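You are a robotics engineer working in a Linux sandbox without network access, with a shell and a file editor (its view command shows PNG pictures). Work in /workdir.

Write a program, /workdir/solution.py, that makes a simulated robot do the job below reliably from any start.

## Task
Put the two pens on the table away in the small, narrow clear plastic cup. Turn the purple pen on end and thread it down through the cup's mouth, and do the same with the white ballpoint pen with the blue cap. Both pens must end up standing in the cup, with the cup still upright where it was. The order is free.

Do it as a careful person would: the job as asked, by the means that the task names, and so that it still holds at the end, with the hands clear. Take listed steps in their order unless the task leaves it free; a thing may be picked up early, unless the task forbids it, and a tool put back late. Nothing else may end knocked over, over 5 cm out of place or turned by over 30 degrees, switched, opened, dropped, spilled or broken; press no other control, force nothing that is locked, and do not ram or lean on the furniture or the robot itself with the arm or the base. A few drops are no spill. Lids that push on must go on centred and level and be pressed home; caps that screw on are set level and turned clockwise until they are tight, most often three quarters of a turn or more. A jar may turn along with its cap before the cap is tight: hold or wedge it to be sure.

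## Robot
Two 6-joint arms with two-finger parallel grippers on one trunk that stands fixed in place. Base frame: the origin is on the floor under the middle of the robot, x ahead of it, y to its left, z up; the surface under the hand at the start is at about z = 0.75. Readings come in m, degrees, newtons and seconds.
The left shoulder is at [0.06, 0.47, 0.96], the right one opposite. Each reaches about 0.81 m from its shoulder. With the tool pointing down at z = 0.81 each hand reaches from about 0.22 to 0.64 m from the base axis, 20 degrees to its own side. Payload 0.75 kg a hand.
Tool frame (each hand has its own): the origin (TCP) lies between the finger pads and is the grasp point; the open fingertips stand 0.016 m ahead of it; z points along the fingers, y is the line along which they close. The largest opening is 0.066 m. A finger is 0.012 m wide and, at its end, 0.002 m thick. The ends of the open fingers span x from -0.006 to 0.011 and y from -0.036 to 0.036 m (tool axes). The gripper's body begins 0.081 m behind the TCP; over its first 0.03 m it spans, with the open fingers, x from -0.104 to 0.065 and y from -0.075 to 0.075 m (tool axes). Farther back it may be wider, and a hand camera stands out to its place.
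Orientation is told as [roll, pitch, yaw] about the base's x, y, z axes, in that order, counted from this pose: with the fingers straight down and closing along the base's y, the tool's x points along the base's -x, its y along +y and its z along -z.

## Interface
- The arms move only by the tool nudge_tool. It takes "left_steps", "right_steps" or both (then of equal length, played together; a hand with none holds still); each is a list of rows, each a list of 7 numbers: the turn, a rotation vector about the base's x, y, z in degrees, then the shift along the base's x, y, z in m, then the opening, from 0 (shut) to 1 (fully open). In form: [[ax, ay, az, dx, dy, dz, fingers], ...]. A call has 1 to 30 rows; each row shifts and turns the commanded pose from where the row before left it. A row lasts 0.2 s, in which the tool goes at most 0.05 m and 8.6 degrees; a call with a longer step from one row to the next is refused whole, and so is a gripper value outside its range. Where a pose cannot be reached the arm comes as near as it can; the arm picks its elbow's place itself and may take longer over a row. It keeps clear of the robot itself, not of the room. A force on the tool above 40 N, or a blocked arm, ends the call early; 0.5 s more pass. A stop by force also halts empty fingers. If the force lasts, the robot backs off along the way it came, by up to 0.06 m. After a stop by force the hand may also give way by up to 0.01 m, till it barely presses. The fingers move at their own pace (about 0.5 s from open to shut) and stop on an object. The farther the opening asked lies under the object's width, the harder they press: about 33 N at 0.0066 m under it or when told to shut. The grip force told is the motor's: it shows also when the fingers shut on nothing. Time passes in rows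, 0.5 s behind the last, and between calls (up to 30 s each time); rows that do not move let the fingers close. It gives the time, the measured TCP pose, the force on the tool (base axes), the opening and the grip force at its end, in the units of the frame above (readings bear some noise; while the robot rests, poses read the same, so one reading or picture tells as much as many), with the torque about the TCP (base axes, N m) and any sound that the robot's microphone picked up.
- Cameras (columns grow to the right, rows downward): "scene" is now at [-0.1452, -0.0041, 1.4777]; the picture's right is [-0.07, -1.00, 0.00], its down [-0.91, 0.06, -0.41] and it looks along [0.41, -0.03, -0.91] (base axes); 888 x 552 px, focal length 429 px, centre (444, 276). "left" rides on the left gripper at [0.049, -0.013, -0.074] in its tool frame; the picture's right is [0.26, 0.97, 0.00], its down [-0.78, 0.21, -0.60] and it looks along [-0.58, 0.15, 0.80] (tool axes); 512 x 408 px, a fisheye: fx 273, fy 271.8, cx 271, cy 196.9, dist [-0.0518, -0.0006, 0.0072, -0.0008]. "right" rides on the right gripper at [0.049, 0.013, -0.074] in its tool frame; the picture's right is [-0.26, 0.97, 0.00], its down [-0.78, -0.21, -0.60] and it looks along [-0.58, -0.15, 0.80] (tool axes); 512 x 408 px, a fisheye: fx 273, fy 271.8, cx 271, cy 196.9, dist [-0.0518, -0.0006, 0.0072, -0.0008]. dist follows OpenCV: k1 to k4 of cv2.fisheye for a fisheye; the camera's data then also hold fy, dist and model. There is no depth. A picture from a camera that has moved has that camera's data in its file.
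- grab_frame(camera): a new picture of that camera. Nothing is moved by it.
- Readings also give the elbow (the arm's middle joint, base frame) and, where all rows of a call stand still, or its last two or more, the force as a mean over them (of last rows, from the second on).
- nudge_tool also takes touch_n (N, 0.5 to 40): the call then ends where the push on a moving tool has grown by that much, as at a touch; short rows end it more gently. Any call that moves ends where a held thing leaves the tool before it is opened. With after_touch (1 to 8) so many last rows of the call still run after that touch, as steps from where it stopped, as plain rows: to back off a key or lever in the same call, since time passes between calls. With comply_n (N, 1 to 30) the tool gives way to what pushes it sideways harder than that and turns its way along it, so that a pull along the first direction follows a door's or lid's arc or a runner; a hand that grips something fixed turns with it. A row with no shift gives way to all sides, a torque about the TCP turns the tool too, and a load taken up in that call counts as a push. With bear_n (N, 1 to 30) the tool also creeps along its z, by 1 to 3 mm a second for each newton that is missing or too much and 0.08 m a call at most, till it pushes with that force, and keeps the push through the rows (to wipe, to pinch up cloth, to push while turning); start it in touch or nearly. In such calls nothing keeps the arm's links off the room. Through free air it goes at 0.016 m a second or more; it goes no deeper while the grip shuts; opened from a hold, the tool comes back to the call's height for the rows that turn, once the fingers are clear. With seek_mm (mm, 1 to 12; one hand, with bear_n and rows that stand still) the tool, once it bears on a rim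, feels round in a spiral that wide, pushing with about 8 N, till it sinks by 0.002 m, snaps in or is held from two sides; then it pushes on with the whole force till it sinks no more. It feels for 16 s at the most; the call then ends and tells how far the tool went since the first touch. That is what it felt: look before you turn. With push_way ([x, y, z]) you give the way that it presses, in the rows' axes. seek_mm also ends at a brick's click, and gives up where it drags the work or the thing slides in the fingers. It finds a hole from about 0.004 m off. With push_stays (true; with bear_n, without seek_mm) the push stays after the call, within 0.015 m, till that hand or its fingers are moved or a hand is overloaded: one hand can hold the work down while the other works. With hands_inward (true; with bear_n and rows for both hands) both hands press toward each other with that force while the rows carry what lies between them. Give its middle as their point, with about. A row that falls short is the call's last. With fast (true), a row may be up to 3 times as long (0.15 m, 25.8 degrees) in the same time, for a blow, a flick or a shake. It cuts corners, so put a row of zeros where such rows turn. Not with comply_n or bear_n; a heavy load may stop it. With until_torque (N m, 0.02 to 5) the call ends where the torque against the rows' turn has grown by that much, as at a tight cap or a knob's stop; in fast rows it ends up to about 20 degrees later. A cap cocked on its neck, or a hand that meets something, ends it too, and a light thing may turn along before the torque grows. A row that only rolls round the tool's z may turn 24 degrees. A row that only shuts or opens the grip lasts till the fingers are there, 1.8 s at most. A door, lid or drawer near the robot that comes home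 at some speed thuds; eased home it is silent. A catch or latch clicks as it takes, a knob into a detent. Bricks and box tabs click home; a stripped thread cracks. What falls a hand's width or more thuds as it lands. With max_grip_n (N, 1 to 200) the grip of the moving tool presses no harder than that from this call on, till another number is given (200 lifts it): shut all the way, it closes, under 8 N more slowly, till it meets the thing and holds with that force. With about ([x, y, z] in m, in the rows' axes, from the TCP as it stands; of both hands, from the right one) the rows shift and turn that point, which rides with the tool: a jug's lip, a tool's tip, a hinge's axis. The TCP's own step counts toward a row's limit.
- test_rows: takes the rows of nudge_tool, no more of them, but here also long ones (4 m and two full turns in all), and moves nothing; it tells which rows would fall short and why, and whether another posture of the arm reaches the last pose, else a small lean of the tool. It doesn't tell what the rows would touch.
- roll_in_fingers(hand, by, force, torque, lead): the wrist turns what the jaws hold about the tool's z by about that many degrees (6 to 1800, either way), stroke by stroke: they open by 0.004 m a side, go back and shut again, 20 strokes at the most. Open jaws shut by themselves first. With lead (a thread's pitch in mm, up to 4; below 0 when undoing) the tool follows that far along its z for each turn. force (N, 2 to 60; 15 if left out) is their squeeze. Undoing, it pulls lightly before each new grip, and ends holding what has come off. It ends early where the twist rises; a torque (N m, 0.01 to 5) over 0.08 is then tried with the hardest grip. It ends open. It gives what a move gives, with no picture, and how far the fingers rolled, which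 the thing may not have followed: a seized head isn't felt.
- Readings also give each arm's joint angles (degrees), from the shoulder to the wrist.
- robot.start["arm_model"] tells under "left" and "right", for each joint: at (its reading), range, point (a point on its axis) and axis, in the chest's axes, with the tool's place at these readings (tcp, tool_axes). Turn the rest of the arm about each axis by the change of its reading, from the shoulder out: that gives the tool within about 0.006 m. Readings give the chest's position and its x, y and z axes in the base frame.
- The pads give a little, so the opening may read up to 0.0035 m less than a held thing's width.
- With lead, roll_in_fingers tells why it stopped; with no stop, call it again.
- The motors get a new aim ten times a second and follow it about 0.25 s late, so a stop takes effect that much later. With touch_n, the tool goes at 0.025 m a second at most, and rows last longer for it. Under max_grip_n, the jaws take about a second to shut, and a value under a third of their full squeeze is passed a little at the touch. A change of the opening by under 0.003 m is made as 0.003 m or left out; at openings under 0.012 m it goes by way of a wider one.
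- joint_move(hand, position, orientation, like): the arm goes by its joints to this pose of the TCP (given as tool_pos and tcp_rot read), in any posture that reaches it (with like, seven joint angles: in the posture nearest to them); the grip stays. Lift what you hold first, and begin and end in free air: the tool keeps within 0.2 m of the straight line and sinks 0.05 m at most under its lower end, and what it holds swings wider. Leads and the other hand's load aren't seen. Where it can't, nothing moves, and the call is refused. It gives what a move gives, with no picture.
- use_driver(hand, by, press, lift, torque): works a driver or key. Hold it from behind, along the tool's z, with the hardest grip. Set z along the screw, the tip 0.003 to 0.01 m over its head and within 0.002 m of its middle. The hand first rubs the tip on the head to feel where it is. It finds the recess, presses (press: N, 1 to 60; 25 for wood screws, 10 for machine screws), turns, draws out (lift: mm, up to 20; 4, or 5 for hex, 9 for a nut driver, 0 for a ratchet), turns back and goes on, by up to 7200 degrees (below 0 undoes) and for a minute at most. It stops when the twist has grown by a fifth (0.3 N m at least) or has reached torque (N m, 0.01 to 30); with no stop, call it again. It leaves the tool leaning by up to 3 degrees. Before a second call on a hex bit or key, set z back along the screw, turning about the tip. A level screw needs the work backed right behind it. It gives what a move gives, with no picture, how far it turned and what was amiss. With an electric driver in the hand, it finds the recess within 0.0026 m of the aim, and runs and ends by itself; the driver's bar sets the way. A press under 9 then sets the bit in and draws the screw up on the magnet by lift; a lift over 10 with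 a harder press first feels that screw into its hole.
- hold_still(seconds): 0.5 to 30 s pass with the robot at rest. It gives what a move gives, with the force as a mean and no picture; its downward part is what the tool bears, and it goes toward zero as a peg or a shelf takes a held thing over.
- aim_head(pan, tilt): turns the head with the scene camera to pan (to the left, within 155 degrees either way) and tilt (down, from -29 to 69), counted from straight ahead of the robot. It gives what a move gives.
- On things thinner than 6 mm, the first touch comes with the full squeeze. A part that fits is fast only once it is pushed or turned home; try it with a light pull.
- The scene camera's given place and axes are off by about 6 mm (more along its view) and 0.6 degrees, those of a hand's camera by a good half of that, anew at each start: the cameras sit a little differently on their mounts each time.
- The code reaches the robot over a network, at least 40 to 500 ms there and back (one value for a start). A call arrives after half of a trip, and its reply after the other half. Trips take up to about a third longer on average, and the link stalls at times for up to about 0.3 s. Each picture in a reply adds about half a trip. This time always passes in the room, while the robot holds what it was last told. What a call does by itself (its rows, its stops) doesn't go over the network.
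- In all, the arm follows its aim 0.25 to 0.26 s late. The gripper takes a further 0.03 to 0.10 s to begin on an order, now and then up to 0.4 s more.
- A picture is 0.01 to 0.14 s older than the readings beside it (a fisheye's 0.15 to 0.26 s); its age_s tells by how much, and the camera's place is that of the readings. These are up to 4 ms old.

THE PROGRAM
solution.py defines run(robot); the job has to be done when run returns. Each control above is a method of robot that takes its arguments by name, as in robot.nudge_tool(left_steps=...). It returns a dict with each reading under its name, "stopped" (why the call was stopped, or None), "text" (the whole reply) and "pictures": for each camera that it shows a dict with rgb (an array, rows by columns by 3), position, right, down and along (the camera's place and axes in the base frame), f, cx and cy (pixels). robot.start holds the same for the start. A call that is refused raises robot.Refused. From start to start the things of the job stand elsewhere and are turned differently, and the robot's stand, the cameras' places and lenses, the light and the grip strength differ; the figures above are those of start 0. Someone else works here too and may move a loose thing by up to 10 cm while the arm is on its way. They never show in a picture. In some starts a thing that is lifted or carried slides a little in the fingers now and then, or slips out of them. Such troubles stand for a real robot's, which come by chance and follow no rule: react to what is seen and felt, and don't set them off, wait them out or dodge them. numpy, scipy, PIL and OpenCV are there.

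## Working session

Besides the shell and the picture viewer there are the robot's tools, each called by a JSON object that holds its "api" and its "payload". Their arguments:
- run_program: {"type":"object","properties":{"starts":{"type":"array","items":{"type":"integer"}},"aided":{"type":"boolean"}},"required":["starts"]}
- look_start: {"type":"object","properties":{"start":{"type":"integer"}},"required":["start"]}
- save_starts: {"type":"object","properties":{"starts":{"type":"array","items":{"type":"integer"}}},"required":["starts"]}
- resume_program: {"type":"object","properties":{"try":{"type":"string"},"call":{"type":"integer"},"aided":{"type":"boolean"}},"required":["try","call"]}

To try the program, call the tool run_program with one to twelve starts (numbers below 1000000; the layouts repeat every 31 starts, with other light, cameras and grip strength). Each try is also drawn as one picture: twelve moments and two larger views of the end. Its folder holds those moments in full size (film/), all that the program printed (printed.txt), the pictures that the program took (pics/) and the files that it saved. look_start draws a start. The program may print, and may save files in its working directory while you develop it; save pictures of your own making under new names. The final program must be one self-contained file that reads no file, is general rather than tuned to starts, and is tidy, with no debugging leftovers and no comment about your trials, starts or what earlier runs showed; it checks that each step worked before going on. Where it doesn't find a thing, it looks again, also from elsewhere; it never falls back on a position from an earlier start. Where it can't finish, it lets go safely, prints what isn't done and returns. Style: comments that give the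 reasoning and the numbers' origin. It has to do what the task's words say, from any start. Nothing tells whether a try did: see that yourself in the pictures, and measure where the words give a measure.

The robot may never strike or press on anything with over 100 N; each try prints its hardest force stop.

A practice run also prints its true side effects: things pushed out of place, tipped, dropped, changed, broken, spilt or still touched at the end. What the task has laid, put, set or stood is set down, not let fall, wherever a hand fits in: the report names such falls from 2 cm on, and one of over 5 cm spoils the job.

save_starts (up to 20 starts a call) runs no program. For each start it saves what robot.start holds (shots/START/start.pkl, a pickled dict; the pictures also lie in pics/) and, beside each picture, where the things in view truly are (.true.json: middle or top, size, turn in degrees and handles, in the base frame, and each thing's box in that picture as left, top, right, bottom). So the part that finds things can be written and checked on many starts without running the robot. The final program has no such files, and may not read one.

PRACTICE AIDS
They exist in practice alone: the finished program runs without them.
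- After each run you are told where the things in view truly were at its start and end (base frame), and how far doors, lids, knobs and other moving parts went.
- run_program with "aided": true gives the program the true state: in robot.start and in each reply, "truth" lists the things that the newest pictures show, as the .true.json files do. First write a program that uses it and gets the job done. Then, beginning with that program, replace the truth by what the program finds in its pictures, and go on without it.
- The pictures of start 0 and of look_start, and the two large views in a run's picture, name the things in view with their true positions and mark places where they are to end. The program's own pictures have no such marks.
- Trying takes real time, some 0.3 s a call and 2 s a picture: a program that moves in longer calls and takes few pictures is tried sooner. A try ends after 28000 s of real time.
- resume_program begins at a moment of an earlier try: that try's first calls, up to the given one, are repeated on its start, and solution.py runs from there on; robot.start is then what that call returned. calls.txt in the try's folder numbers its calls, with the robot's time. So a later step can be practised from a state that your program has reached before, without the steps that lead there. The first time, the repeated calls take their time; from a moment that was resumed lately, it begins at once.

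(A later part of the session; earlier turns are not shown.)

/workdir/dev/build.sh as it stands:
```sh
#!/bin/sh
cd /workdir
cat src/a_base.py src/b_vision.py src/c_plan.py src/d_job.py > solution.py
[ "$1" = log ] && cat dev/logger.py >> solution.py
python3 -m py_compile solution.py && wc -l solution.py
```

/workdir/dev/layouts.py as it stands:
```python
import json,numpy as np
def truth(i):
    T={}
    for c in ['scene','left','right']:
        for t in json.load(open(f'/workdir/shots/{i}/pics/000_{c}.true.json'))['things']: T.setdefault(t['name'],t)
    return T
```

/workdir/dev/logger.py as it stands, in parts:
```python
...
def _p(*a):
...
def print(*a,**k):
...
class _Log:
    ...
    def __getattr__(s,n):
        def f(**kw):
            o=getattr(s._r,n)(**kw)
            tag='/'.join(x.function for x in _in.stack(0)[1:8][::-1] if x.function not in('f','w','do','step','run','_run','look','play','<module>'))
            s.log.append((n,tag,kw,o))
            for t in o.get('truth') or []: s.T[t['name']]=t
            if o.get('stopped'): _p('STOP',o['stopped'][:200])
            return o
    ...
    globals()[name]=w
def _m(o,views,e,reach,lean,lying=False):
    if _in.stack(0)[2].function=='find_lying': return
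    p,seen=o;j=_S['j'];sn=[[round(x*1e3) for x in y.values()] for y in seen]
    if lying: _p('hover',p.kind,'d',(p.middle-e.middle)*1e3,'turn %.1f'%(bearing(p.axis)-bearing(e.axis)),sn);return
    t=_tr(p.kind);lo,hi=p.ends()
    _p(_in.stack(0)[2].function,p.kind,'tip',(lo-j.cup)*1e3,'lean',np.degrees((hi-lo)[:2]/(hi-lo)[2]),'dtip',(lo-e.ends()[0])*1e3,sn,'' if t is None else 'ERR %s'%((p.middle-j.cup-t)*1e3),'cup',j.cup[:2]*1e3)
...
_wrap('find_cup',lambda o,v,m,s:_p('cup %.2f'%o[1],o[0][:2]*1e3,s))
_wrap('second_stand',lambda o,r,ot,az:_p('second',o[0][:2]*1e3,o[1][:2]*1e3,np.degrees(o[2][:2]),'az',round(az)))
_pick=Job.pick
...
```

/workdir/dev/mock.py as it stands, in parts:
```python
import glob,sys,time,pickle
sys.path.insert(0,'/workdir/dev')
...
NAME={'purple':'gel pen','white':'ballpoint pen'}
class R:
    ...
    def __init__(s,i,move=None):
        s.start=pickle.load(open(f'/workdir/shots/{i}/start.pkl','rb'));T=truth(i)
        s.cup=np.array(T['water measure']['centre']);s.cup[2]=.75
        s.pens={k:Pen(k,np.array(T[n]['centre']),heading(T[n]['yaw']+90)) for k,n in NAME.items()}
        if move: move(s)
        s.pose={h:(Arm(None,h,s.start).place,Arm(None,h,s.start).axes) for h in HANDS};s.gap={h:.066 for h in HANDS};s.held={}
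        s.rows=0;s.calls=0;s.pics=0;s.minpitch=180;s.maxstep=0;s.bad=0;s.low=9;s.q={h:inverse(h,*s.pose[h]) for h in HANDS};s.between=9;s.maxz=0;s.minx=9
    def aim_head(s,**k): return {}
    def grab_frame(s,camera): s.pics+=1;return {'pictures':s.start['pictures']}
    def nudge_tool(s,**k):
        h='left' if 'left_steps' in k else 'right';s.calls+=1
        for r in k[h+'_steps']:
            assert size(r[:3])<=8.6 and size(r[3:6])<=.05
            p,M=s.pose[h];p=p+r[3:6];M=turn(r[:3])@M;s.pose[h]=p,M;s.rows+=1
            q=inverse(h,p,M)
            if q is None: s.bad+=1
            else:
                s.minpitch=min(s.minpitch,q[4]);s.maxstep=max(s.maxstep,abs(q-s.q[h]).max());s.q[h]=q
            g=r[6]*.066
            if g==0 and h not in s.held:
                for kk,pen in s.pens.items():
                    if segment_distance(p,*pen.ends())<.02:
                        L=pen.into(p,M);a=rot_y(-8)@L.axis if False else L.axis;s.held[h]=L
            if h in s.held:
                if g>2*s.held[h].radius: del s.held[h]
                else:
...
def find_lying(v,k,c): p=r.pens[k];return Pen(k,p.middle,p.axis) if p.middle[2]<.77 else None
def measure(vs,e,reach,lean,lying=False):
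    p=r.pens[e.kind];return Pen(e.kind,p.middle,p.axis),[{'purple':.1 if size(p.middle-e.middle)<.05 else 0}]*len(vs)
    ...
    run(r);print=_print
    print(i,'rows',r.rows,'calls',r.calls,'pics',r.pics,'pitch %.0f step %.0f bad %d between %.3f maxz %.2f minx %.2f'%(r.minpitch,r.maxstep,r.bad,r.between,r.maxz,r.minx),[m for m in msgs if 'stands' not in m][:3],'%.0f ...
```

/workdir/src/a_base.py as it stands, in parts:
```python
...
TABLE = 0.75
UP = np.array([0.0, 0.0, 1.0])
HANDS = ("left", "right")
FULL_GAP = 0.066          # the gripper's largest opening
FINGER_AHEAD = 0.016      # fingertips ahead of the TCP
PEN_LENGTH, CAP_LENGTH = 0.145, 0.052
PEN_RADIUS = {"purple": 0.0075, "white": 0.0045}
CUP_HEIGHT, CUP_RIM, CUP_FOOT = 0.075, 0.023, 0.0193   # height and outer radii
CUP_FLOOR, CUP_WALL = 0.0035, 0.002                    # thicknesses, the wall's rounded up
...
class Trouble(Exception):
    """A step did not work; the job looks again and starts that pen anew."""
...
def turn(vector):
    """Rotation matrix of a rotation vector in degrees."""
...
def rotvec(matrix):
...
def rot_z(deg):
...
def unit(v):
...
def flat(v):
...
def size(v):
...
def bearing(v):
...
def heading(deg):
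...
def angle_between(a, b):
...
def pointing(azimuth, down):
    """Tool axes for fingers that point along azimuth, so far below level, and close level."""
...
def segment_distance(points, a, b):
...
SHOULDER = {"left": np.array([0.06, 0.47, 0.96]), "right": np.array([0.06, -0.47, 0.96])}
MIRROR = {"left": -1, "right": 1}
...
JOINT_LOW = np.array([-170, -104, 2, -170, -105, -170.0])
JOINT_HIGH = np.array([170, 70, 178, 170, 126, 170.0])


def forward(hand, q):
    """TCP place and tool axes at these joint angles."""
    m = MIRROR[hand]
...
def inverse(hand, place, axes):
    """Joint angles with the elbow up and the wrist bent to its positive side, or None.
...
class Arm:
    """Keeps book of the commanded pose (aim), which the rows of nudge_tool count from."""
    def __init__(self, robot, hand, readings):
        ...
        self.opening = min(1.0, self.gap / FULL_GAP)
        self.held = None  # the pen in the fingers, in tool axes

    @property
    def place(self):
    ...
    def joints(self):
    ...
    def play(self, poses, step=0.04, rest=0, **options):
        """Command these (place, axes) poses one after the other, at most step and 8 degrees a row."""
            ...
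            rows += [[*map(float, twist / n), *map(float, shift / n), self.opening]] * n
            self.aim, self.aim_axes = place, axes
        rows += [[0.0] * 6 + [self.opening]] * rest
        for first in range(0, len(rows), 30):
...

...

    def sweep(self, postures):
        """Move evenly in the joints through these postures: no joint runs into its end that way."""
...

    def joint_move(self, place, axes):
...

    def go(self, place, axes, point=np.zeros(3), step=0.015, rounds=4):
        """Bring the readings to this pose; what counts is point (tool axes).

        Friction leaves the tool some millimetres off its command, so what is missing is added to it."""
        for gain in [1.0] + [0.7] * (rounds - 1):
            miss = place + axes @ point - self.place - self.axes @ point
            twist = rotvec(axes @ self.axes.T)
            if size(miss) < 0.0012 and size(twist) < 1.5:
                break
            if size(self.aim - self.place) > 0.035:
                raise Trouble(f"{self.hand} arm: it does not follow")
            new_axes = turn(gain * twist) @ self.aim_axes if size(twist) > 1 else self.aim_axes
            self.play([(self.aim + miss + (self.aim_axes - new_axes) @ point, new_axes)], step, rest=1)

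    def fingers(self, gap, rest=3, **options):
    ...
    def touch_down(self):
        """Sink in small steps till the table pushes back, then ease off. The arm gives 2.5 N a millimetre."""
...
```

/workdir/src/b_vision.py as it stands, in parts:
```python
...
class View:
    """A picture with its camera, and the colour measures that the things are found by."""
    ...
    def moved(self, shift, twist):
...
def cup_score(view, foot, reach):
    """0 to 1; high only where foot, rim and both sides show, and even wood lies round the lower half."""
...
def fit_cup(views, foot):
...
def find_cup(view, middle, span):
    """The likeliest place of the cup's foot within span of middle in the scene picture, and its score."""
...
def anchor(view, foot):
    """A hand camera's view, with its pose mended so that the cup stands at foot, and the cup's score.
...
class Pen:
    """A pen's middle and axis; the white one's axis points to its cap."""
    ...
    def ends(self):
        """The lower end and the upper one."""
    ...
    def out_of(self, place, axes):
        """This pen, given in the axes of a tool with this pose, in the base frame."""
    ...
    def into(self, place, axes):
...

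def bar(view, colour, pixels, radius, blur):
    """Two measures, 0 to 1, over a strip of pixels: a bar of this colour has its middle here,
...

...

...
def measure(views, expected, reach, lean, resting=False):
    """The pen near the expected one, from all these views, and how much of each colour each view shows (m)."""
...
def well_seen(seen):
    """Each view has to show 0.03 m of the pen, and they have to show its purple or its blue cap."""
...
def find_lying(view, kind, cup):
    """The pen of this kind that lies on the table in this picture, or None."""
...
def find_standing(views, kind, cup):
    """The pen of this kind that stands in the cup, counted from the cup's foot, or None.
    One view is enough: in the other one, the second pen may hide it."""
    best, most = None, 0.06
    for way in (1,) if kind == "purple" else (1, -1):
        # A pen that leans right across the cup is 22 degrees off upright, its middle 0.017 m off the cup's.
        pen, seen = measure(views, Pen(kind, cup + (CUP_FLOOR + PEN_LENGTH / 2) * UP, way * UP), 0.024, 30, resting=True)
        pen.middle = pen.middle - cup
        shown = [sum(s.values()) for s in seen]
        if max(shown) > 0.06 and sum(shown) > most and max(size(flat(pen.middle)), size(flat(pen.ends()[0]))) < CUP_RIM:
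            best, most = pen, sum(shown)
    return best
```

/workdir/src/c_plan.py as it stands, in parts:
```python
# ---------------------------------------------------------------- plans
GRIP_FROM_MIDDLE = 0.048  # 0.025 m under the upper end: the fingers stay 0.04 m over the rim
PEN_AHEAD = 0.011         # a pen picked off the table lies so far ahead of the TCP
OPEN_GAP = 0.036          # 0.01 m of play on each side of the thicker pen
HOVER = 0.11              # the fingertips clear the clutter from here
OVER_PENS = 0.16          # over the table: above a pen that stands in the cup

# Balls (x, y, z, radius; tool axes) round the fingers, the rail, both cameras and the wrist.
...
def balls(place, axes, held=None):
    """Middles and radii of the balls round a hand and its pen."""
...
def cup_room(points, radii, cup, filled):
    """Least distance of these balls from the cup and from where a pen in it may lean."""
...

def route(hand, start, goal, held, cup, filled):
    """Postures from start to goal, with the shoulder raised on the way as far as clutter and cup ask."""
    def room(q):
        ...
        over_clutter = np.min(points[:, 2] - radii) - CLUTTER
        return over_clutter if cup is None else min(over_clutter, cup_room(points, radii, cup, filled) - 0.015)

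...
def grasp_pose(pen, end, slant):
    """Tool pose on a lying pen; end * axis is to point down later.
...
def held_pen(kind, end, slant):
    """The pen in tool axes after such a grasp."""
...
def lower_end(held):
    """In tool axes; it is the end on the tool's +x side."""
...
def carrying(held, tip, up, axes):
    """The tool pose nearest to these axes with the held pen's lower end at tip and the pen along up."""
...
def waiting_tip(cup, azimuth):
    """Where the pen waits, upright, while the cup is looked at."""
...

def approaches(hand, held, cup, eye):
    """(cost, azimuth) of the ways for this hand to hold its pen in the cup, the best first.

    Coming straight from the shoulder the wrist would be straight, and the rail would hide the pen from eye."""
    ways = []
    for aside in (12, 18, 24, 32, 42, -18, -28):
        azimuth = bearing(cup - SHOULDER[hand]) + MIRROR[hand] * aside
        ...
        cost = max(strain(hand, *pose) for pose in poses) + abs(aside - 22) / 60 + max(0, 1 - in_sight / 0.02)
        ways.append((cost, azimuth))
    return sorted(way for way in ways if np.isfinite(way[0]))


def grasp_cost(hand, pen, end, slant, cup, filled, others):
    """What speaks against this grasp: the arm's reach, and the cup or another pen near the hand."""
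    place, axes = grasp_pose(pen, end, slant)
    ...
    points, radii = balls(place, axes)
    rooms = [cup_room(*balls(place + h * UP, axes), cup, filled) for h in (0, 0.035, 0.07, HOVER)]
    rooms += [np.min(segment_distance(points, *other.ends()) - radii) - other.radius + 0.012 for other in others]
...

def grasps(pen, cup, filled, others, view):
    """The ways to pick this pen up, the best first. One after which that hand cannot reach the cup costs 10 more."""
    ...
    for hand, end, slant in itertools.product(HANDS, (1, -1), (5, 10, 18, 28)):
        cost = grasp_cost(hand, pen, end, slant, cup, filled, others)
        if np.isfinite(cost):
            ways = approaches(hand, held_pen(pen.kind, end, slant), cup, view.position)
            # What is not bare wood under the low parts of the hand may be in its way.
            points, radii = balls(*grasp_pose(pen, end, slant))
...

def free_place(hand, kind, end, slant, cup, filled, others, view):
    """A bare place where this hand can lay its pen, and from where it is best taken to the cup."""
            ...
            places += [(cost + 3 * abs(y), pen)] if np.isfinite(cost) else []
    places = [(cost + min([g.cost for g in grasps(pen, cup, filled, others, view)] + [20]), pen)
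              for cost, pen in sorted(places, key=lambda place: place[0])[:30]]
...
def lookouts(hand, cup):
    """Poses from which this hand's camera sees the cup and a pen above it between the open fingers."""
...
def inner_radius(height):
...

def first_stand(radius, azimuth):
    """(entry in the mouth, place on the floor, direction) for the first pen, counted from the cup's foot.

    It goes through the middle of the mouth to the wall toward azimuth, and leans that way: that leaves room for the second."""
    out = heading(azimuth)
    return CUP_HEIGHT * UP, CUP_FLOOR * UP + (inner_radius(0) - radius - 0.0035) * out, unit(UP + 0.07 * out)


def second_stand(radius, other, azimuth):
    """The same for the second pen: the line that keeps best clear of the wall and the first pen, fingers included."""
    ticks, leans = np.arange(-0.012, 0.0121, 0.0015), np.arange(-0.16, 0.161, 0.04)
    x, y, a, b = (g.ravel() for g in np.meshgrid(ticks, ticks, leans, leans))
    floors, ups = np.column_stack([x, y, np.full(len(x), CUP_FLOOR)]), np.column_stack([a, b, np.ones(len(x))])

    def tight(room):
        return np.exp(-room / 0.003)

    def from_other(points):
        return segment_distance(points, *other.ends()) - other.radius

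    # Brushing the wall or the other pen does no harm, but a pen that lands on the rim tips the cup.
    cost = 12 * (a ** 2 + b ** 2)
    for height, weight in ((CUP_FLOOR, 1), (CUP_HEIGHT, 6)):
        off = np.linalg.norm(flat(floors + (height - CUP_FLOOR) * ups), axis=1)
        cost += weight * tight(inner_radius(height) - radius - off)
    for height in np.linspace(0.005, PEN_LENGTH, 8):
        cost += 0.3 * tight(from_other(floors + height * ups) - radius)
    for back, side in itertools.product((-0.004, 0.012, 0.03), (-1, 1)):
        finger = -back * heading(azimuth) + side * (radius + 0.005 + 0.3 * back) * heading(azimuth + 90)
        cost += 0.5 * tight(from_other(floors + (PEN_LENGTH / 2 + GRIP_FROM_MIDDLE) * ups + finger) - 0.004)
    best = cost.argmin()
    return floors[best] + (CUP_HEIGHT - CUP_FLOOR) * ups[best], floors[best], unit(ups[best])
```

```bash
cd /workdir && cp -r src /tmp/src_008 && python3 - <<'E'
def edit(p,pairs):
    s=open(p).read()
    for a,b in pairs:
        assert s.count(a)==1,(s.count(a),a)
        s=s.replace(a,b)
    open(p,'w').write(s)
edit('src/b_vision.py',[("best, most = None, 0.06\n","best, most = None, 0.0\n"),
("        if max(shown) > 0.06 and sum(shown) > most and max(size(flat(pen.middle)), size(flat(pen.ends()[0]))) < CUP_RIM:\n",
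"""        inside = max(size(flat(pen.middle)), size(flat(pen.ends()[0]))) < CUP_RIM
        if inside and max(shown) > 0.066 and sum(shown) > most:  # glints on the cup add up to 0.05 m at most
""")])
edit('src/a_base.py',[
("JOINT_HIGH = np.array([170, 70, 178, 170, 126, 170.0])\n","""JOINT_HIGH = np.array([170, 70, 178, 170, 126, 170.0])
# Friction holds a joint that is to turn back till its command has gone this far, by commands against readings.
# It is rounded down, since too much would overshoot. The shoulder's play is 0.02 m at the fingers.
JOINT_PLAY = np.array([0.27, 1.85, 0.7, 0.2, 0.4, 0.3])
"""),
("""        self.held = None  # the pen in the fingers, in tool axes
""","""        self.held = None          # the pen in the fingers, in tool axes
        self.slack = np.zeros(6)  # where each joint's command stands in its play, from the middle
"""),
("""            self.aim, self.aim_axes = place, axes
        rows +=""","""            start, end = inverse(self.hand, self.aim, self.aim_axes), inverse(self.hand, place, axes)
            if start is not None and end is not None:
                self.slack = np.clip(self.slack + end - start, -JOINT_PLAY / 2, JOINT_PLAY / 2)
            self.aim, self.aim_axes = place, axes
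        rows +="""),
("""    def sweep(self, postures):""",'''    def glide(self, by, step, twist=np.zeros(3)):
        """Shift and turn with the joints' play taken up first, so that all of them start together."""
        poses = []
        place, axes = self.aim, self.aim_axes
        start, end = inverse(self.hand, place, axes), inverse(self.hand, place + by, turn(twist) @ axes)
        if start is not None and end is not None:
            taut = np.where(np.abs(end - start) > 0.07, np.sign(end - start) * JOINT_PLAY / 2, self.slack)
            place, axes = forward(self.hand, start + taut - self.slack)
            poses = [(place, axes)]
        self.play(poses + [(place + by, turn(twist) @ axes)], step, rest=1)

    def sweep(self, postures):'''),
('''        Friction leaves the tool some millimetres off its command, so what is missing is added to it."""
        for gain in [1.0] + [0.7] * (rounds - 1):
            miss = place + axes @ point - self.place - self.axes @ point
            twist = rotvec(axes @ self.axes.T)
            if size(miss) < 0.0012 and size(twist) < 1.5:
                break
            if size(self.aim - self.place) > 0.035:
                raise Trouble(f"{self.hand} arm: it does not follow")
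            new_axes = turn(gain * twist) @ self.aim_axes if size(twist) > 1 else self.aim_axes
            self.play([(self.aim + miss + (self.aim_axes - new_axes) @ point, new_axes)], step, rest=1)
''','''        The tool rests some millimetres off its command, so what is missing is added to that."""
        for _ in range(rounds):
            miss = place + axes @ point - self.place - self.axes @ point
            twist = rotvec(axes @ self.axes.T)
            if size(miss) < 0.0015 and size(twist) < 1.2:
                break
            if size(self.aim - self.place) > 0.05:
                raise Trouble(f"{self.hand} arm: it does not follow")
            self.glide(place - self.place, step, twist)
'''),
("step=0.015, rounds=4):","step=0.015, rounds=2):"),
])
s=open('src/c_plan.py').read()
s=s[:s.index('def first_stand')]+'''def first_stand(radius, azimuth):
    """(entry in the mouth, place on the floor, direction) for the first pen, counted from the cup's foot.

    It goes through the middle of the mouth toward the wall at azimuth, which leaves room for the second pen.
    It keeps the cameras' error, 0.0045 m, from the wall: a cup that is pushed over springs back and flings it.
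    A pen stands on its flat end; should it fall, its slight lean takes it to that wall."""
    out = heading(azimuth)
    return CUP_HEIGHT * UP, (CUP_FLOOR + LET_GO) * UP + (inner_radius(0) - radius - 0.0045) * out, unit(UP + 0.03 * out)


def second_stand(radius, other, azimuth, slant):
    """The same for the second pen: the line that keeps best clear of the wall and the first pen, fingers included."""
    ticks, leans = np.arange(-0.012, 0.0121, 0.0015), np.arange(-0.16, 0.161, 0.04)
    x, y, a, b = (g.ravel() for g in np.meshgrid(ticks, ticks, leans, leans))
    floors, ups = np.column_stack([x, y, np.full(len(x), CUP_FLOOR)]), np.column_stack([a, b, np.ones(len(x))])
    cost, heights = over_first(floors, ups, radius, other, azimuth, slant)
    cost += 12 * (a ** 2 + b ** 2)
    # Brushing the wall or the other pen does no harm, but a pen that lands on the rim tips the cup.
    for height, weight in ((CUP_FLOOR, 1), (CUP_HEIGHT, 10)):
        off = np.linalg.norm(flat(floors + (height - CUP_FLOOR) * ups), axis=1)
        cost += weight * tight(inner_radius(height) - radius - off)
    for height in np.linspace(0.01, PEN_LENGTH, 8):
        cost += 0.25 * tight(segment_distance(floors + height * ups, *other.ends()) - other.radius - radius)
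    best = cost.argmin()
    return floors[best] + (CUP_HEIGHT - CUP_FLOOR) * ups[best], floors[best] + heights[best] * ups[best], unit(ups[best])
'''
open('src/c_plan.py','w').write(s)
edit('src/c_plan.py',[
("GRIP_FROM_MIDDLE = 0.048  # 0.025 m under the upper end: the fingers stay 0.04 m over the rim","GRIP_FROM_MIDDLE = 0.054  # 0.018 m under the upper end: the fingers stay 0.05 m over the rim"),
("OVER_PENS = 0.16          # over the table: above a pen that stands in the cup\n","""OVER_PENS = 0.18          # over the table: 0.03 m above a pen that stands in the cup
LET_GO = 0.006            # over the cup's floor; the cameras tell heights to about 0.004 m
"""),
("def route(hand, start, goal, held, cup, filled):","def route(hand, start, goal, held, cup):"),
("cup_room(points, radii, cup, filled) - 0.015)","cup_room(points, radii, cup, True) - 0.015)"),
('''def approaches(hand, held, cup, eye):
''','''def tight(room):
    """The cost of a gap: 1 at a touch, and falling off over the 0.003 m that a pen's place is uncertain by."""
    return np.exp(-room / 0.003)


def over_first(floors, ups, radius, other, azimuth, slant):
    """Cost of holding the second pen on these lines, and how far over the floor it is let go.

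    A finger that bears on the first pen's top levers the cup over, so it has to pass beside it or stop above it."""
    grip, top = PEN_LENGTH / 2 + GRIP_FROM_MIDDLE, other.ends()[1]
    to_top = top - floors - grip * ups
    behind = FINGER_AHEAD - PEN_AHEAD - to_top @ heading(azimuth)
    # A finger is a wedge: for each metre behind its tip it is 0.27 m thicker and reaches 0.17 m deeper.
    beside = np.abs(to_top @ heading(azimuth + 90)) - radius - 0.005 - 0.27 * behind.clip(0)
    room = np.maximum(-behind, beside) - other.radius
    underside = -0.007 + behind.clip(0) * (np.tan(np.radians(slant)) + ups @ heading(azimuth) - 0.17)
    needed = np.maximum(to_top[..., 2] - underside + 0.003, LET_GO)
    cost = np.minimum(tight(room), ((needed - LET_GO) / 0.015) ** 2)
    return cost, np.where(room < 0.003, needed, LET_GO)


def approaches(hand, kind, end, slant, cup, standing, eye):
'''),
("""    ways = []
    for aside""","""    held, ways = held_pen(kind, end, slant), []
    for aside"""),
("""        ways.append((cost, azimuth))
""","""        for other in standing:
            floor = CUP_FLOOR * UP - 0.008 * unit(flat(other.middle))
            cost += 0.6 * over_first(floor, UP, held.radius, other, azimuth, slant)[0]
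        ways.append((cost, azimuth))
"""),
("def grasps(pen, cup, filled, others, view):","def grasps(pen, cup, standing, others, view):"),
("""        cost = grasp_cost(hand, pen, end, slant, cup, filled, others)
        if np.isfinite(cost):
            ways = approaches(hand, held_pen(pen.kind, end, slant), cup, view.position)
""","""        cost = grasp_cost(hand, pen, end, slant, cup, standing, others)
        if np.isfinite(cost):
            ways = approaches(hand, pen.kind, end, slant, cup, standing, view.position)
"""),
("def grasp_cost(hand, pen, end, slant, cup, filled, others):","def grasp_cost(hand, pen, end, slant, cup, standing, others):"),
("axes), cup, filled) for h in","axes), cup, bool(standing)) for h in"),
("def free_place(hand, kind, end, slant, cup, filled, others, view):","def free_place(hand, kind, end, slant, cup, standing, others, view):"),
("grasp_cost(hand, pen, end, slant, cup, filled, others)\n            places","grasp_cost(hand, pen, end, slant, cup, standing, others)\n            places"),
("grasps(pen, cup, filled, others, view)] + [20])","grasps(pen, cup, standing, others, view)] + [20])"),
])
E
cat > src/d_job.py <<'E'


# ---------------------------------------------------------------- the job
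class Job:
    """One hand carries a pen; the other hand's camera and the scene camera guide it into the cup."""

    def __init__(self, robot):
        self.robot, self.readings = robot, dict(robot.start)
        self.arms = {hand: Arm(robot, hand, self.readings) for hand in HANDS}
        self.cup = None           # the middle of the cup's foot
        self.scene = None         # the last scene picture with both arms parked
        self.standing = []        # the pens last seen in the cup, counted from self.cup
        self.gone = []            # the kinds of pen that were not on the table at the last look
        self.grasp = None         # how the pen in hand was picked up
        self.next_azimuth = None  # from where the second pen is going to come
        self.watcher = None       # (hand, shift, twist, cup's score) of the camera that is anchored on the cup
        self.failures = collections.Counter()

    # ------------------------------------------------------------ moving
    def travel(self, arm, place, axes):
        goal = inverse(arm.hand, place, axes)
        if goal is None:
            raise Trouble(f"{arm.hand} arm: no posture for the next pose")
        if arm.joints[4] < 0:  # the wrist has flipped over; only joint_move brings it back
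            above = arm.place + 0.05 * UP
            arm.joint_move(above, pointing(bearing(above - SHOULDER[arm.hand]), 70))
        start = inverse(arm.hand, arm.aim, arm.aim_axes)
        arm.sweep(route(arm.hand, arm.joints if start is None else start, goal, arm.held, self.cup))

    def park(self, *arms):
        """Straight ahead of its shoulder an arm hides nothing of the middle of the table."""
        for arm in arms or self.arms.values():
            place = SHOULDER[arm.hand] + [0.27, 0, 0.05]
            if size(arm.aim - place) > 0.005:
                self.travel(arm, place, pointing(0, 90))

    def back_off(self, arm):
        """Leave table and cup from wherever the hand is: a held pen straight up, empty fingers up and backward."""
        if arm.held is None:
            arm.fingers(max(arm.gap, 0.027))
            arm.glide(0.035 * UP - 0.03 * arm.axes[:, 2], 0.01)
        points, radii = balls(arm.place, arm.axes, arm.held)
        rise = TABLE + (OVER_PENS if arm.held else HOVER) - np.min(points[:, 2] - radii)
        while rise > 0.005 and inverse(arm.hand, arm.aim + rise * UP, arm.aim_axes) is None:
            rise -= 0.01
        if rise > 0.005:
            arm.glide(rise * UP, 0.02)

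    # ------------------------------------------------------------ looking
    def look(self, camera):
        return View(self.robot.grab_frame(camera=camera)["pictures"][camera])

    def table_views(self):
        """The scene picture; if that does not do, pictures from each hand over the table."""
        yield self.scene
        for arm, x in itertools.product(self.arms.values(), (0.28, 0.45)):
            if arm.held is None:
                arm.opening = 1.0
                self.travel(arm, np.array([x, -0.15 * MIRROR[arm.hand], 1.02]), pointing(0, 90))
                view = self.look(arm.hand)
                self.park(arm)
                yield view

    def survey(self):
        """Park the arms, take the scene picture and find the cup."""
        self.park()
        self.scene = self.look("scene")
        for view in self.table_views():
            # The cup scores 0.55 to 0.85, other things and bare wood up to 0.45.
            cup, score = find_cup(view, np.array([0.48, 0, TABLE]), 0.32)
            if view is not self.scene and score > 0.5:
                cup = find_cup(self.scene, cup, 0.04)[0]
            elif self.cup is not None and score < 0.6:  # pens in the cup lower its score
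                near, near_score = find_cup(view, self.cup, 0.015)
                cup, score = (near, near_score + 0.15) if near_score + 0.15 > score else (cup, score)
            if score > 0.47:
                self.cup = cup
                return
        self.failures["search"] += 1
        raise Trouble("no upright cup is to be seen")

    def cup_has_moved(self):
        """Someone may have moved the cup: follows it, unless an arm hides it."""
        cup, score = find_cup(self.look("scene"), self.cup, 0.14)
        if score < 0.5:
            return False
        moved, self.cup = size(cup - self.cup) > 0.015, cup
        return moved

    def lying_pen(self, kind):
        for view in self.table_views():
            pen = find_lying(view, kind, self.cup)
            if pen is not None:
                return pen
        return None

    def watch(self, hand, skip=0):
        """Set this hand's camera on the cup. Glare beside the cup spoils the fit, so it tries several places."""
        arm, poses = self.arms[hand], lookouts(hand, self.cup)
        arm.opening = 1.0

        def anchored(pose):
            self.travel(arm, *pose)
            view = self.look(hand)
            mended, score = anchor(view, self.cup)
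            self.watcher = hand, mended.position - view.position, rotvec(mended.axes @ view.axes.T), score
            return score

        scores = []
        for k in range(len(poses)):
            scores.append(anchored(poses[(k + skip) % len(poses)]))
            if scores[-1] > 0.45:
                return
        if max(scores, default=0) < 0.25 or anchored(poses[(np.argmax(scores) + skip) % len(poses)]) < 0.22:
            raise Trouble(f"the {hand} camera does not find the cup")

    def cup_views(self):
        """New pictures from the watching hand and the head. They follow the cup if it was nudged."""
        hand, shift, twist, score = self.watcher
        views = [self.look(hand).moved(shift, twist), self.look("scene")]
        cup = fit_cup(views, self.cup)
        if cup_score(views[0], cup, 2.5) < 0.5 * score:
            raise Trouble("the cup is no longer as it stood")
        self.cup = cup
        return views

    def inspect(self):
        """Find out which of the pens that have left the table stand in the cup, and how."""
        self.standing = []
        views = self.cup_views()
        self.standing = [pen for pen in (find_standing(views, kind, self.cup) for kind in self.gone) if pen]

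    def see_held(self, arm, reach, lean):
        """Measure the held pen against the cup. Its place in the tool then takes in sag and slip alike."""
        views = self.cup_views()
        pen, seen = measure(views, arm.held.out_of(arm.place, arm.axes), reach, lean)
        if well_seen(seen):
            arm.held = pen.into(arm.place, arm.axes)
        return well_seen(seen)

    # ------------------------------------------------------------ picking up
    def choose(self, pens):
        """The next pen and its grasp. The pen that a filled cup would hinder more goes first."""
        choices = []
        for pen in pens:
            others = [other for other in pens if other is not pen]
            now = grasps(pen, self.cup, self.standing, others, self.scene)
            later = [grasps(other, self.cup, [upright(pen.kind)], [], self.scene)[:1] for other in others]
            if now:
                grasp = min(now, key=lambda g: g.cost + 0.7 * self.failures[pen.kind, g.hand, g.end])
                choices.append((grasp.cost + sum(g[0].cost if g else 20 for g in later), pen, grasp, later))
        if not choices:
            self.failures["search"] += 1
            raise Trouble("no pen is seen where a hand can take it")
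        _, pen, grasp, later = min(choices, key=lambda choice: choice[0])
        hand = later[0][0].hand if later and later[0] else grasp.hand
        self.next_azimuth = bearing(self.cup - SHOULDER[hand]) + MIRROR[hand] * 22
        return pen, grasp

    def pick(self, pen, grasp):
        arm, planned = self.arms[grasp.hand], pen
        place, axes = grasp_pose(pen, grasp.end, grasp.slant)
        arm.opening = OPEN_GAP / FULL_GAP
        self.travel(arm, place + HOVER * UP, axes)
        if self.cup_has_moved():
            raise Trouble("the cup has been moved")
        # The hand's own camera sees the pen as it lies to the fingers, whatever the readings are off by.
        for height, reach in ((0.04, 0.04), (0.035, 0.025), (0.035, 0.025), (0.035, 0.025)):
            last, (pen, (seen,)) = pen, measure([self.look(arm.hand)], pen, reach, 16, resting=True)
            if sum(seen.values()) < 0.035:
                raise Trouble(f"the {pen.kind} pen no longer lies where it was")
            if size(pen.middle - planned.middle) > 0.035 and not np.isfinite(
                    grasp_cost(arm.hand, pen, grasp.end, grasp.slant, self.cup, self.standing, [])):
                raise Trouble(f"the {pen.kind} pen has been moved")
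            place, axes = grasp_pose(pen, grasp.end, grasp.slant)
            if height < 0.04 and size(pen.middle - last.middle) < 0.01:
                break
            arm.go(place + height * UP, axes, step=0.02)
        arm.go(place + 0.009 * UP, axes, step=0.01, rounds=3)
        arm.touch_down()
        arm.fingers(0, rest=6, max_grip_n=22)
        if abs(arm.gap - 2 * pen.radius) > 0.0045:
            self.failures[pen.kind, grasp.hand, grasp.end] += 1
            raise Trouble(f"the fingers have missed the {pen.kind} pen")
        arm.held, self.grasp = held_pen(pen.kind, grasp.end, grasp.slant), grasp
        arm.glide(HOVER * UP, 0.02)

    def lay_down(self, arm):
        """Put the held pen on a bare part of the table, from where it can be taken better."""
        self.survey()
        kind, end, slant = arm.held.kind, self.grasp.end, self.grasp.slant
        others = [find_lying(self.scene, other, self.cup) for other in PEN_RADIUS if other != kind]
        pen = free_place(arm.hand, kind, end, slant, self.cup, self.standing, [p for p in others if p], self.scene)
        if pen is None:
            raise Trouble("there is no free place on the table")
        place, axes = grasp_pose(pen, end, slant)
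        self.travel(arm, place + HOVER * UP, axes)
        arm.go(place + 0.012 * UP, axes)
        arm.touch_down()
        arm.held = None
        self.back_off(arm)

    # ------------------------------------------------------------ putting in
    def bring(self, arm, tries):
        """Turn the pen on end beside the cup. Returns the hand's azimuth, or None if it cannot reach the cup."""
        for _ in range(3):
            ways = approaches(arm.hand, arm.held.kind, self.grasp.end, self.grasp.slant,
                              self.cup, self.standing, self.scene.position)
            if not ways:
                return None
            azimuth = ways[tries % min(len(ways), 3)][1]
            self.travel(arm, *carrying(arm.held, waiting_tip(self.cup, azimuth), UP, pointing(azimuth, 0)))
            if not self.cup_has_moved():
                return azimuth
        raise Trouble("the cup does not stay in one place")

    def steer(self, arm, tip, up, azimuth, **options):
        """Hold the pen along up with its lower end at tip, which counts from the cup's foot."""
        arm.go(*carrying(arm.held, self.cup + tip, up, pointing(azimuth, 0)), lower_end(arm.held), **options)

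    def held_ends(self, arm):
        return arm.held.out_of(arm.place - self.cup, arm.axes).ends()

    def line_up(self, arm, entry, up, inward, azimuth):
        """Bring the pen to rest over its entry in the mouth, coming in along inward, clear of a first pen's top."""
        def see(reach, lean):
            if not self.see_held(arm, reach, lean):
                raise Trouble(f"the {arm.held.kind} pen is not to be seen in the hand")

        # Sag can put the lower end 0.035 m and the pen 15 degrees off the readings, so the first look
        # is taken above all that could be hit.
        high, over = flat(entry) - 0.03 * inward + OVER_PENS * UP, entry + 0.018 * up
        self.steer(arm, high, up, azimuth, step=0.025, rounds=1)
        see(0.04, 24)
        self.steer(arm, high, up, azimuth, rounds=1)
        self.steer(arm, over + 0.4 * (high - over), up, azimuth)
        see(0.025, 14)
        for allowed in (0.002, 0.0025, 0.003, 0.0035, 0.004):  # the entry is 0.006 m or more clear of the rim
            self.steer(arm, over, up, azimuth, step=0.008)
            see(0.025, 14)
            low, top = self.held_ends(arm)
            if size(flat(low - over)) < allowed and abs(low[2] - over[2]) < 0.008 and angle_between(top - low, up) < 3:
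                return
        raise Trouble(f"the {arm.held.kind} pen does not come to rest over the mouth")

    def thread(self, arm, entry, floor, up, azimuth):
        """Lower the pen through the mouth in steps of 0.01 m at most, till it is down or the hand is held up."""
        inside = entry - 0.015 * up
        tips = [*np.linspace(entry + 0.018 * up, inside, 5)[1:], *np.linspace(inside, floor, 7)[1:]]
        for k, tip in enumerate(tips):
            self.steer(arm, tip, up, azimuth, step=0.005, rounds=1)
            lag = self.held_ends(arm)[0][2] - tip[2]
            if lag > 0.007:  # in free air a step ends within 0.004 m of its aim
                arm.shift(lag * UP)
                arm.glide(0.004 * UP, 0.01)
                if tip[2] + lag > CUP_FLOOR + 0.035:
                    raise Trouble(f"the {arm.held.kind} pen is held up on its way down")
                return
            if k in (3, 7):
                # In the cup the pen is dimmed and may be hidden by the other one; then the last measure holds.
                self.see_held(arm, 0.016, 10)
                if size(flat(self.held_ends(arm)[0])) > CUP_RIM:
                    raise Trouble(f"the {arm.held.kind} pen has missed the mouth")

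    def insert(self, arm, azimuth, tries):
        self.watch(next(hand for hand in HANDS if hand != arm.hand), tries)
        if self.gone:
            self.inspect()
        if self.standing:
            entry, floor, up = second_stand(arm.held.radius, self.standing[0], azimuth, self.grasp.slant)
            low, top = self.standing[0].ends()
            inward = unit(flat(0.25 * low + 0.75 * top - entry))
        else:
            entry, floor, up = first_stand(arm.held.radius, self.next_azimuth)
            inward = heading(azimuth)
        self.line_up(arm, entry, up, inward, azimuth)
        self.thread(arm, entry, floor, up, azimuth)
        self.gone.append(arm.held.kind)
        arm.held = None
        arm.fingers(arm.gap + 0.012, rest=4)  # no wider: the other pen may be near
        arm.glide(0.035 * UP - 0.035 * heading(azimuth), 0.008)
        arm.shift(0.06 * UP - 0.04 * heading(azimuth))
        self.park(arm)
        self.inspect()

    # ------------------------------------------------------------ the whole
    def fetch(self):
        """Find the pens and pick one up. One that is not on the table may well have slipped into the cup."""
        self.survey()
        in_cup = [pen.kind for pen in self.standing]
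        lying = {kind: None if kind in in_cup else self.lying_pen(kind) for kind in PEN_RADIUS}
        self.gone = [kind for kind in lying if lying[kind] is None]
        if len(self.gone) > len(in_cup):
            tries = self.failures["search"]
            self.watch(sorted(HANDS, key=lambda hand: size(self.cup - SHOULDER[hand]))[tries % 2], tries // 2)
            self.inspect()
            self.park()
        if len(self.standing) < 2:
            self.failures["insert"] = 0
            self.pick(*self.choose([pen for pen in lying.values() if pen]))

    def deliver(self, arm):
        """Take the held pen to the cup. After three tries, or if this hand cannot get there, it is grasped anew."""
        tries = self.failures["insert"]
        self.failures["insert"] += 1
        if tries:
            self.survey()
        azimuth = self.bring(arm, tries) if tries < 3 else None
        if azimuth is None:
            self.failures[arm.held.kind, arm.hand, self.grasp.end] += 1
            self.lay_down(arm)
        else:
            self.insert(arm, azimuth, tries)

    def holder(self):
        return next((arm for arm in self.arms.values() if arm.held), None)

    def clear_away(self):
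        for arm in self.arms.values():
            try:
                if arm.place[2] < 1.0 or arm.held:
                    self.back_off(arm)
                self.park(arm)
            except Trouble as trouble:
                print(trouble)

    def do(self):
        self.robot.aim_head(pan=0, tilt=50)  # the whole table, with the cup near the picture's middle
        for _ in range(18):  # four steps if nothing goes wrong
            try:
                if self.holder():
                    self.deliver(self.holder())
                else:
                    self.fetch()
            except Trouble as trouble:
                print("Starting this step anew:", trouble)
                self.clear_away()
            if len(self.standing) == 2 or self.failures["search"] == 3:
                break
        try:
            if self.holder():
                self.lay_down(self.holder())
        except Trouble as trouble:
            print(trouble)
        self.clear_away()
        for kind in PEN_RADIUS:
            done = any(pen.kind == kind for pen in self.standing)
            print(f"The {kind} pen stands in the cup." if done else f"Not done: the {kind} pen is not seen in the cup.")


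def run(robot):
    Job(robot).do()
E
python3 - <<'E'
p='/workdir/src/b_vision.py';s=open(p).read()
s=s.replace('''def bar(view,''','''def upright(kind, foot=np.zeros(3), way=1):
    """A pen that stands in the middle of the cup."""
    return Pen(kind, foot + (CUP_FLOOR + PEN_LENGTH / 2) * UP, way * UP)


def bar(view,''')
s=s.replace("Pen(kind, cup + (CUP_FLOOR + PEN_LENGTH / 2) * UP, way * UP), 0.024","upright(kind, cup, way), 0.024")
open(p,'w').write(s)
p='/workdir/dev/mock.py';s=open(p).read()
s=s.replace("def measure(vs,e,reach,lean,lying=False):","def measure(vs,e,reach,lean,resting=False):")
s=s.replace("s.rows=0;","s.clutter=[(np.array(t['centre']),np.array(t['size'])/2,rot_z(t['yaw']),n) for n,t in T.items() if n not in ('water measure',*NAME.values()) and 'centre' in t and t['size'][2]>.012];s.near=(9,'');s.rows=0;")
s=s.replace("            s.between=","""            pts,rr=balls(p,M,s.held.get(h))
            for c,hs,Rm,n in s.clutter: s.near=min(s.near,(float((np.linalg.norm((abs((pts-c)@Rm)-hs).clip(0),axis=1)-rr).min()),n))
            s.between=""")
s=s.replace("s.minx),[m","s.minx),[m").replace("r.maxz,r.minx),","r.maxz,r.minx),'%.3f %s'%r.near,")
s=s.replace("            p,M=s.pose[h];p=p+r[3:6];M=turn(r[:3])@M;s.pose[h]=p,M;s.rows+=1\n            q=inverse(h,p,M)\n","""            p,M=s.cmd[h];p=p+r[3:6];M=turn(r[:3])@M;s.cmd[h]=p,M;s.rows+=1
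            q=inverse(h,p,M)
            if q is not None:
                W=np.array([.3,2.2,.8,.3,.5,.35]);q=np.clip(s.q[h],q-W/2+[0,1,0,0,0,0],q+W/2+[0,1,0,0,0,0]);p,M=forward(h,q)
            s.pose[h]=p,M
""")
s=s.replace("s.gap={h:.066","s.cmd=dict(s.pose);s.gap={h:.066")
open(p,'w').write(s)
p='/workdir/dev/logger.py';s=open(p).read()
s=s.replace("def _m(o,views,e,reach,lean,lying=False):","def _m(o,views,e,reach,lean,resting=False):").replace("if lying: _p(","if resting and abs(e.axis[2])<.1: _p(")
s=s.replace("lambda o,r,ot,az:_p('second',o[0][:2]*1e3,o[1][:2]*1e3,","lambda o,r,ot,az,sl:_p('second',o[0][:2]*1e3,o[1]*1e3,")
s=s.replace("not in('f','w','do',","not in('f','w','fetch','deliver','do',")
open(p,'w').write(s)
E
python3 dev/mock.py
```

```text
Traceback (most recent call last):
  File "/workdir/dev/mock.py", line 59, in <module>
    r=R(i);t=time.time();msgs=[];_print=__builtins__.print
  File "/workdir/dev/mock.py", line 15, in __init__
    s.clutter=[(np.array(t['centre']),np.array(t['size'])/2,rot_z(t['yaw']),n) for n,t in T.items() if n not in ('water measure',*NAME.values()) and 'centre' in t and t['size'][2]>.012];s.near=(9,'');s.rows=0;s.calls=0;s.pics=0;s.minpitch=180;s.maxstep=0;s.bad=0;s.low=9;s.q={h:inverse(h,*s.pose[h]) for h in HANDS};s.between=9;s.maxz=0;s.minx=9
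                                                                                                                                                                       ~^^^^^^^^
KeyError: 'size'
```

```bash
cd /workdir && python3 -c "
import sys;sys.path.insert(0,'dev')
from layouts import truth
for t in truth(12).values(): print({k:v for k,v in t.items() if k!='box'})
" | cut -c1-200; sed -i "s/and 'centre' in t and t\['size'\]\[2\]>.012/and 'centre' in t and 'size' in t and t['size'][2]>.012/" dev/mock.py && python3 dev/mock.py
```

```text
{'name': 'gel pen', 'centre': [0.499, -0.14, 0.757], 'size': [0.017, 0.145, 0.015], 'yaw': -98.0, 'tilt': 0, 'foot_top_z': [0.75, 0.765]}
{'name': 'water measure', 'centre': [0.451, 0.111, 0.788], 'size': [0.048, 0.046, 0.075], 'yaw': 73.0, 'tilt': 0, 'foot_top_z': [0.75, 0.825]}
{'name': 'ballpoint pen', 'centre': [0.474, 0.176, 0.755], 'size': [0.01, 0.145, 0.009], 'yaw': 90.0, 'tilt': 0, 'foot_top_z': [0.75, 0.759]}
{'name': 'PAID stamp', 'centre': [0.32, 0.3, 0.789], 'size': [0.062, 0.032, 0.078], 'yaw': -90.0, 'tilt': 0, 'foot_top_z': [0.75, 0.828], 'handles': [[0.32, 0.3, 0.811]]}
{'name': 'orange', 'centre': [0.553, -0.325, 0.788], 'corners': [[0.519, -0.31, 0.782], [0.532, -0.358, 0.785], [0.585, -0.343, 0.795], [0.573, -0.296, 0.783]], 'top_z': 0.825}
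{'name': 'apple', 'centre': [0.6, -0.253, 0.788], 'size': [0.075, 0.075, 0.066], 'yaw': 90.0, 'tilt': 0, 'foot_top_z': [0.755, 0.821]}
{'name': 'fruit bowl', 'centre': [0.6, -0.3, 0.786], 'size': [0.24, 0.228, 0.071], 'yaw': 90.0, 'tilt': 0, 'foot_top_z': [0.75, 0.821]}
{'name': 'ink pad', 'centre': [0.49, 0.29, 0.758], 'size': [0.11, 0.144, 0.016], 'yaw': -90.0, 'tilt': 0, 'foot_top_z': [0.75, 0.766]}
0 rows 486 calls 70 pics 38 pitch 29 step 8 bad 0 between 0.115 maxz 1.10 minx 0.30 0.031 fruit bowl [] 2s
1 rows 484 calls 68 pics 38 pitch 37 step 7 bad 0 between 0.098 maxz 1.11 minx 0.27 0.040 ink pad [] 2s
2 rows 466 calls 68 pics 38 pitch 37 step 7 bad 0 between 0.117 maxz 1.06 minx 0.37 0.030 PAID stamp [] 2s
3 rows 467 calls 68 pics 38 pitch 36 step 7 bad 0 between 0.092 maxz 1.06 minx 0.41 0.091 PAID stamp [] 2s
4 rows 481 calls 69 pics 38 pitch 38 step 9 bad 0 between 0.104 maxz 1.11 minx 0.30 0.011 ink pad [] 2s
5 rows 496 calls 69 pics 38 pitch 27 step 9 bad 0 between 0.097 maxz 1.06 minx 0.35 0.027 PAID stamp [] 2s
6 rows 516 calls 70 pics 38 pitch 28 step 6 bad 0 between 0.074 maxz 1.12 minx 0.30 0.079 PAID stamp [] 3s
7 rows 488 calls 70 pics 38 pitch 27 step 9 bad 0 between 0.094 maxz 1.06 minx 0.36 -0.001 PAID stamp [] 3s
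8 rows 483 calls 69 pics 38 pitch 38 step 6 bad 0 between 0.100 maxz 1.06 minx 0.29 0.047 fruit bowl [] 2s
9 rows 469 calls 68 pics 38 pitch 28 step 7 bad 0 between 0.095 maxz 1.06 minx 0.45 0.066 PAID stamp [] 2s
10 rows 485 calls 69 pics 38 pitch 34 step 6 bad 0 between 0.103 maxz 1.11 minx 0.39 0.049 PAID stamp [] 2s
11 rows 475 calls 68 pics 38 pitch 35 step 7 bad 0 between 0.099 maxz 1.06 minx 0.39 0.005 fruit bowl [] 2s
12 rows 479 calls 68 pics 38 pitch 35 step 7 bad 0 between 0.102 maxz 1.06 minx 0.38 0.019 fruit bowl [] 2s
13 rows 478 calls 68 pics 38 pitch 36 step 9 bad 0 between 0.101 maxz 1.06 minx 0.37 0.021 fruit bowl [] 2s
14 rows 464 calls 68 pics 38 pitch 37 step 7 bad 0 between 0.106 maxz 1.10 minx 0.29 0.021 ink pad [] 2s
15 rows 484 calls 68 pics 38 pitch 27 step 8 bad 0 between 0.097 maxz 1.06 minx 0.34 0.096 PAID stamp [] 2s
16 rows 489 calls 69 pics 38 pitch 26 step 8 bad 0 between 0.095 maxz 1.06 minx 0.31 0.011 fruit bowl [] 2s
17 rows 468 calls 68 pics 38 pitch 34 step 7 bad 0 between 0.099 maxz 1.06 minx 0.25 0.003 fruit bowl [] 2s
18 rows 493 calls 69 pics 38 pitch 37 step 9 bad 0 between 0.076 maxz 1.11 minx 0.33 0.038 PAID stamp [] 2s
19 rows 474 calls 69 pics 38 pitch 25 step 7 bad 0 between 0.110 maxz 1.11 minx 0.28 0.071 fruit bowl [] 3s
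20 rows 480 calls 68 pics 38 pitch 35 step 8 bad 0 between 0.057 maxz 1.06 minx 0.41 0.009 ink pad [] 2s
21 rows 477 calls 69 pics 38 pitch 25 step 9 bad 0 between 0.090 maxz 1.06 minx 0.34 0.085 fruit bowl [] 3s
22 rows 485 calls 68 pics 38 pitch 28 step 9 bad 0 between 0.089 maxz 1.06 minx 0.43 0.077 PAID stamp [] 3s
23 rows 491 calls 70 pics 38 pitch 35 step 8 bad 0 between 0.077 maxz 1.14 minx 0.34 0.047 ink pad [] 2s
24 rows 492 calls 69 pics 38 pitch 30 step 6 bad 0 between 0.094 maxz 1.11 minx 0.34 0.038 fruit bowl [] 2s
25 rows 491 calls 69 pics 38 pitch 17 step 7 bad 0 between 0.097 maxz 1.13 minx 0.28 0.067 PAID stamp [] 2s
26 rows 495 calls 70 pics 38 pitch 21 step 9 bad 0 between 0.099 maxz 1.06 minx 0.30 0.009 PAID stamp [] 2s
27 rows 483 calls 68 pics 38 pitch 27 step 6 bad 0 between 0.092 maxz 1.06 minx 0.37 0.039 PAID stamp [] 2s
28 rows 468 calls 68 pics 38 pitch 26 step 8 bad 0 between 0.098 maxz 1.06 minx 0.37 0.024 fruit bowl [] 2s
29 rows 481 calls 68 pics 38 pitch 26 step 7 bad 0 between 0.079 maxz 1.12 minx 0.29 0.061 ink pad [] 2s
30 rows 478 calls 69 pics 38 pitch 26 step 9 bad 0 between 0.117 maxz 1.11 minx 0.33 0.034 fruit bowl [] 2s
```

```bash
cd /workdir && python3 - <<'E'
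p='/workdir/dev/mock.py';s=open(p).read()
s=s.replace("for c,hs,Rm,n in s.clutter: s.near=min(s.near,(float((np.linalg.norm((abs((pts-c)@Rm)-hs).clip(0),axis=1)-rr).min()),n))",
"""for c,hs,Rm,n in s.clutter:
                dd=np.linalg.norm((abs((pts-c)@Rm)-hs).clip(0),axis=1)-rr
                if 'bowl' in n: dd=np.hypot((np.linalg.norm(flat(pts-c),axis=1)-.12).clip(0),(pts[:,2]-.825).clip(0))-rr
                if dd.min()<s.near[0]: s.near=(dd.min(),f"{n} {h} ball {dd.argmin()} z {pts[dd.argmin(),2]-rr[dd.argmin()]:.3f} off {size(flat(pts[dd.argmin()]-c)):.3f} "+'/'.join(x.function for x in inspect.stack(0)[2:5]))""")
s=s.replace("import glob,","import inspect,glob,")
open(p,'w').write(s)
E
python3 dev/mock.py | sed 's/rows.*minx [0-9.]*//' | awk '$2<0.035'
```

```text
2  0.030 PAID stamp left ball 12 z 0.855 off 0.054 glide/go/steer [] 2s
4  0.011 ink pad left ball 13 z 0.745 off 0.083 fingers/pick/fetch [] 3s
5  0.027 PAID stamp left ball 3 z 0.831 off 0.080 shift/touch_down/pick [] 3s
7  -0.001 PAID stamp left ball 10 z 0.827 off 0.027 shift/touch_down/pick [] 3s
11  0.004 fruit bowl right ball 10 z 0.827 off 0.131 shift/touch_down/pick [] 2s
12  0.022 fruit bowl right ball 19 z 0.761 off 0.152 glide/pick/fetch [] 2s
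14  0.021 ink pad left ball 5 z 0.767 off 0.123 shift/touch_down/pick [] 3s
16  0.022 fruit bowl right ball 9 z 0.833 off 0.154 glide/go/steer [] 3s
17  0.002 fruit bowl right ball 10 z 0.827 off 0.078 shift/touch_down/pick [] 3s
20  0.009 ink pad left ball 5 z 0.767 off 0.087 shift/touch_down/pick [] 3s
26  0.009 PAID stamp left ball 3 z 0.831 off 0.056 shift/touch_down/pick [] 3s
28  0.027 fruit bowl right ball 10 z 0.827 off 0.168 shift/touch_down/pick [] 3s
```

```bash
cd /workdir && dev/build.sh log
```

```text
1249 solution.py
```

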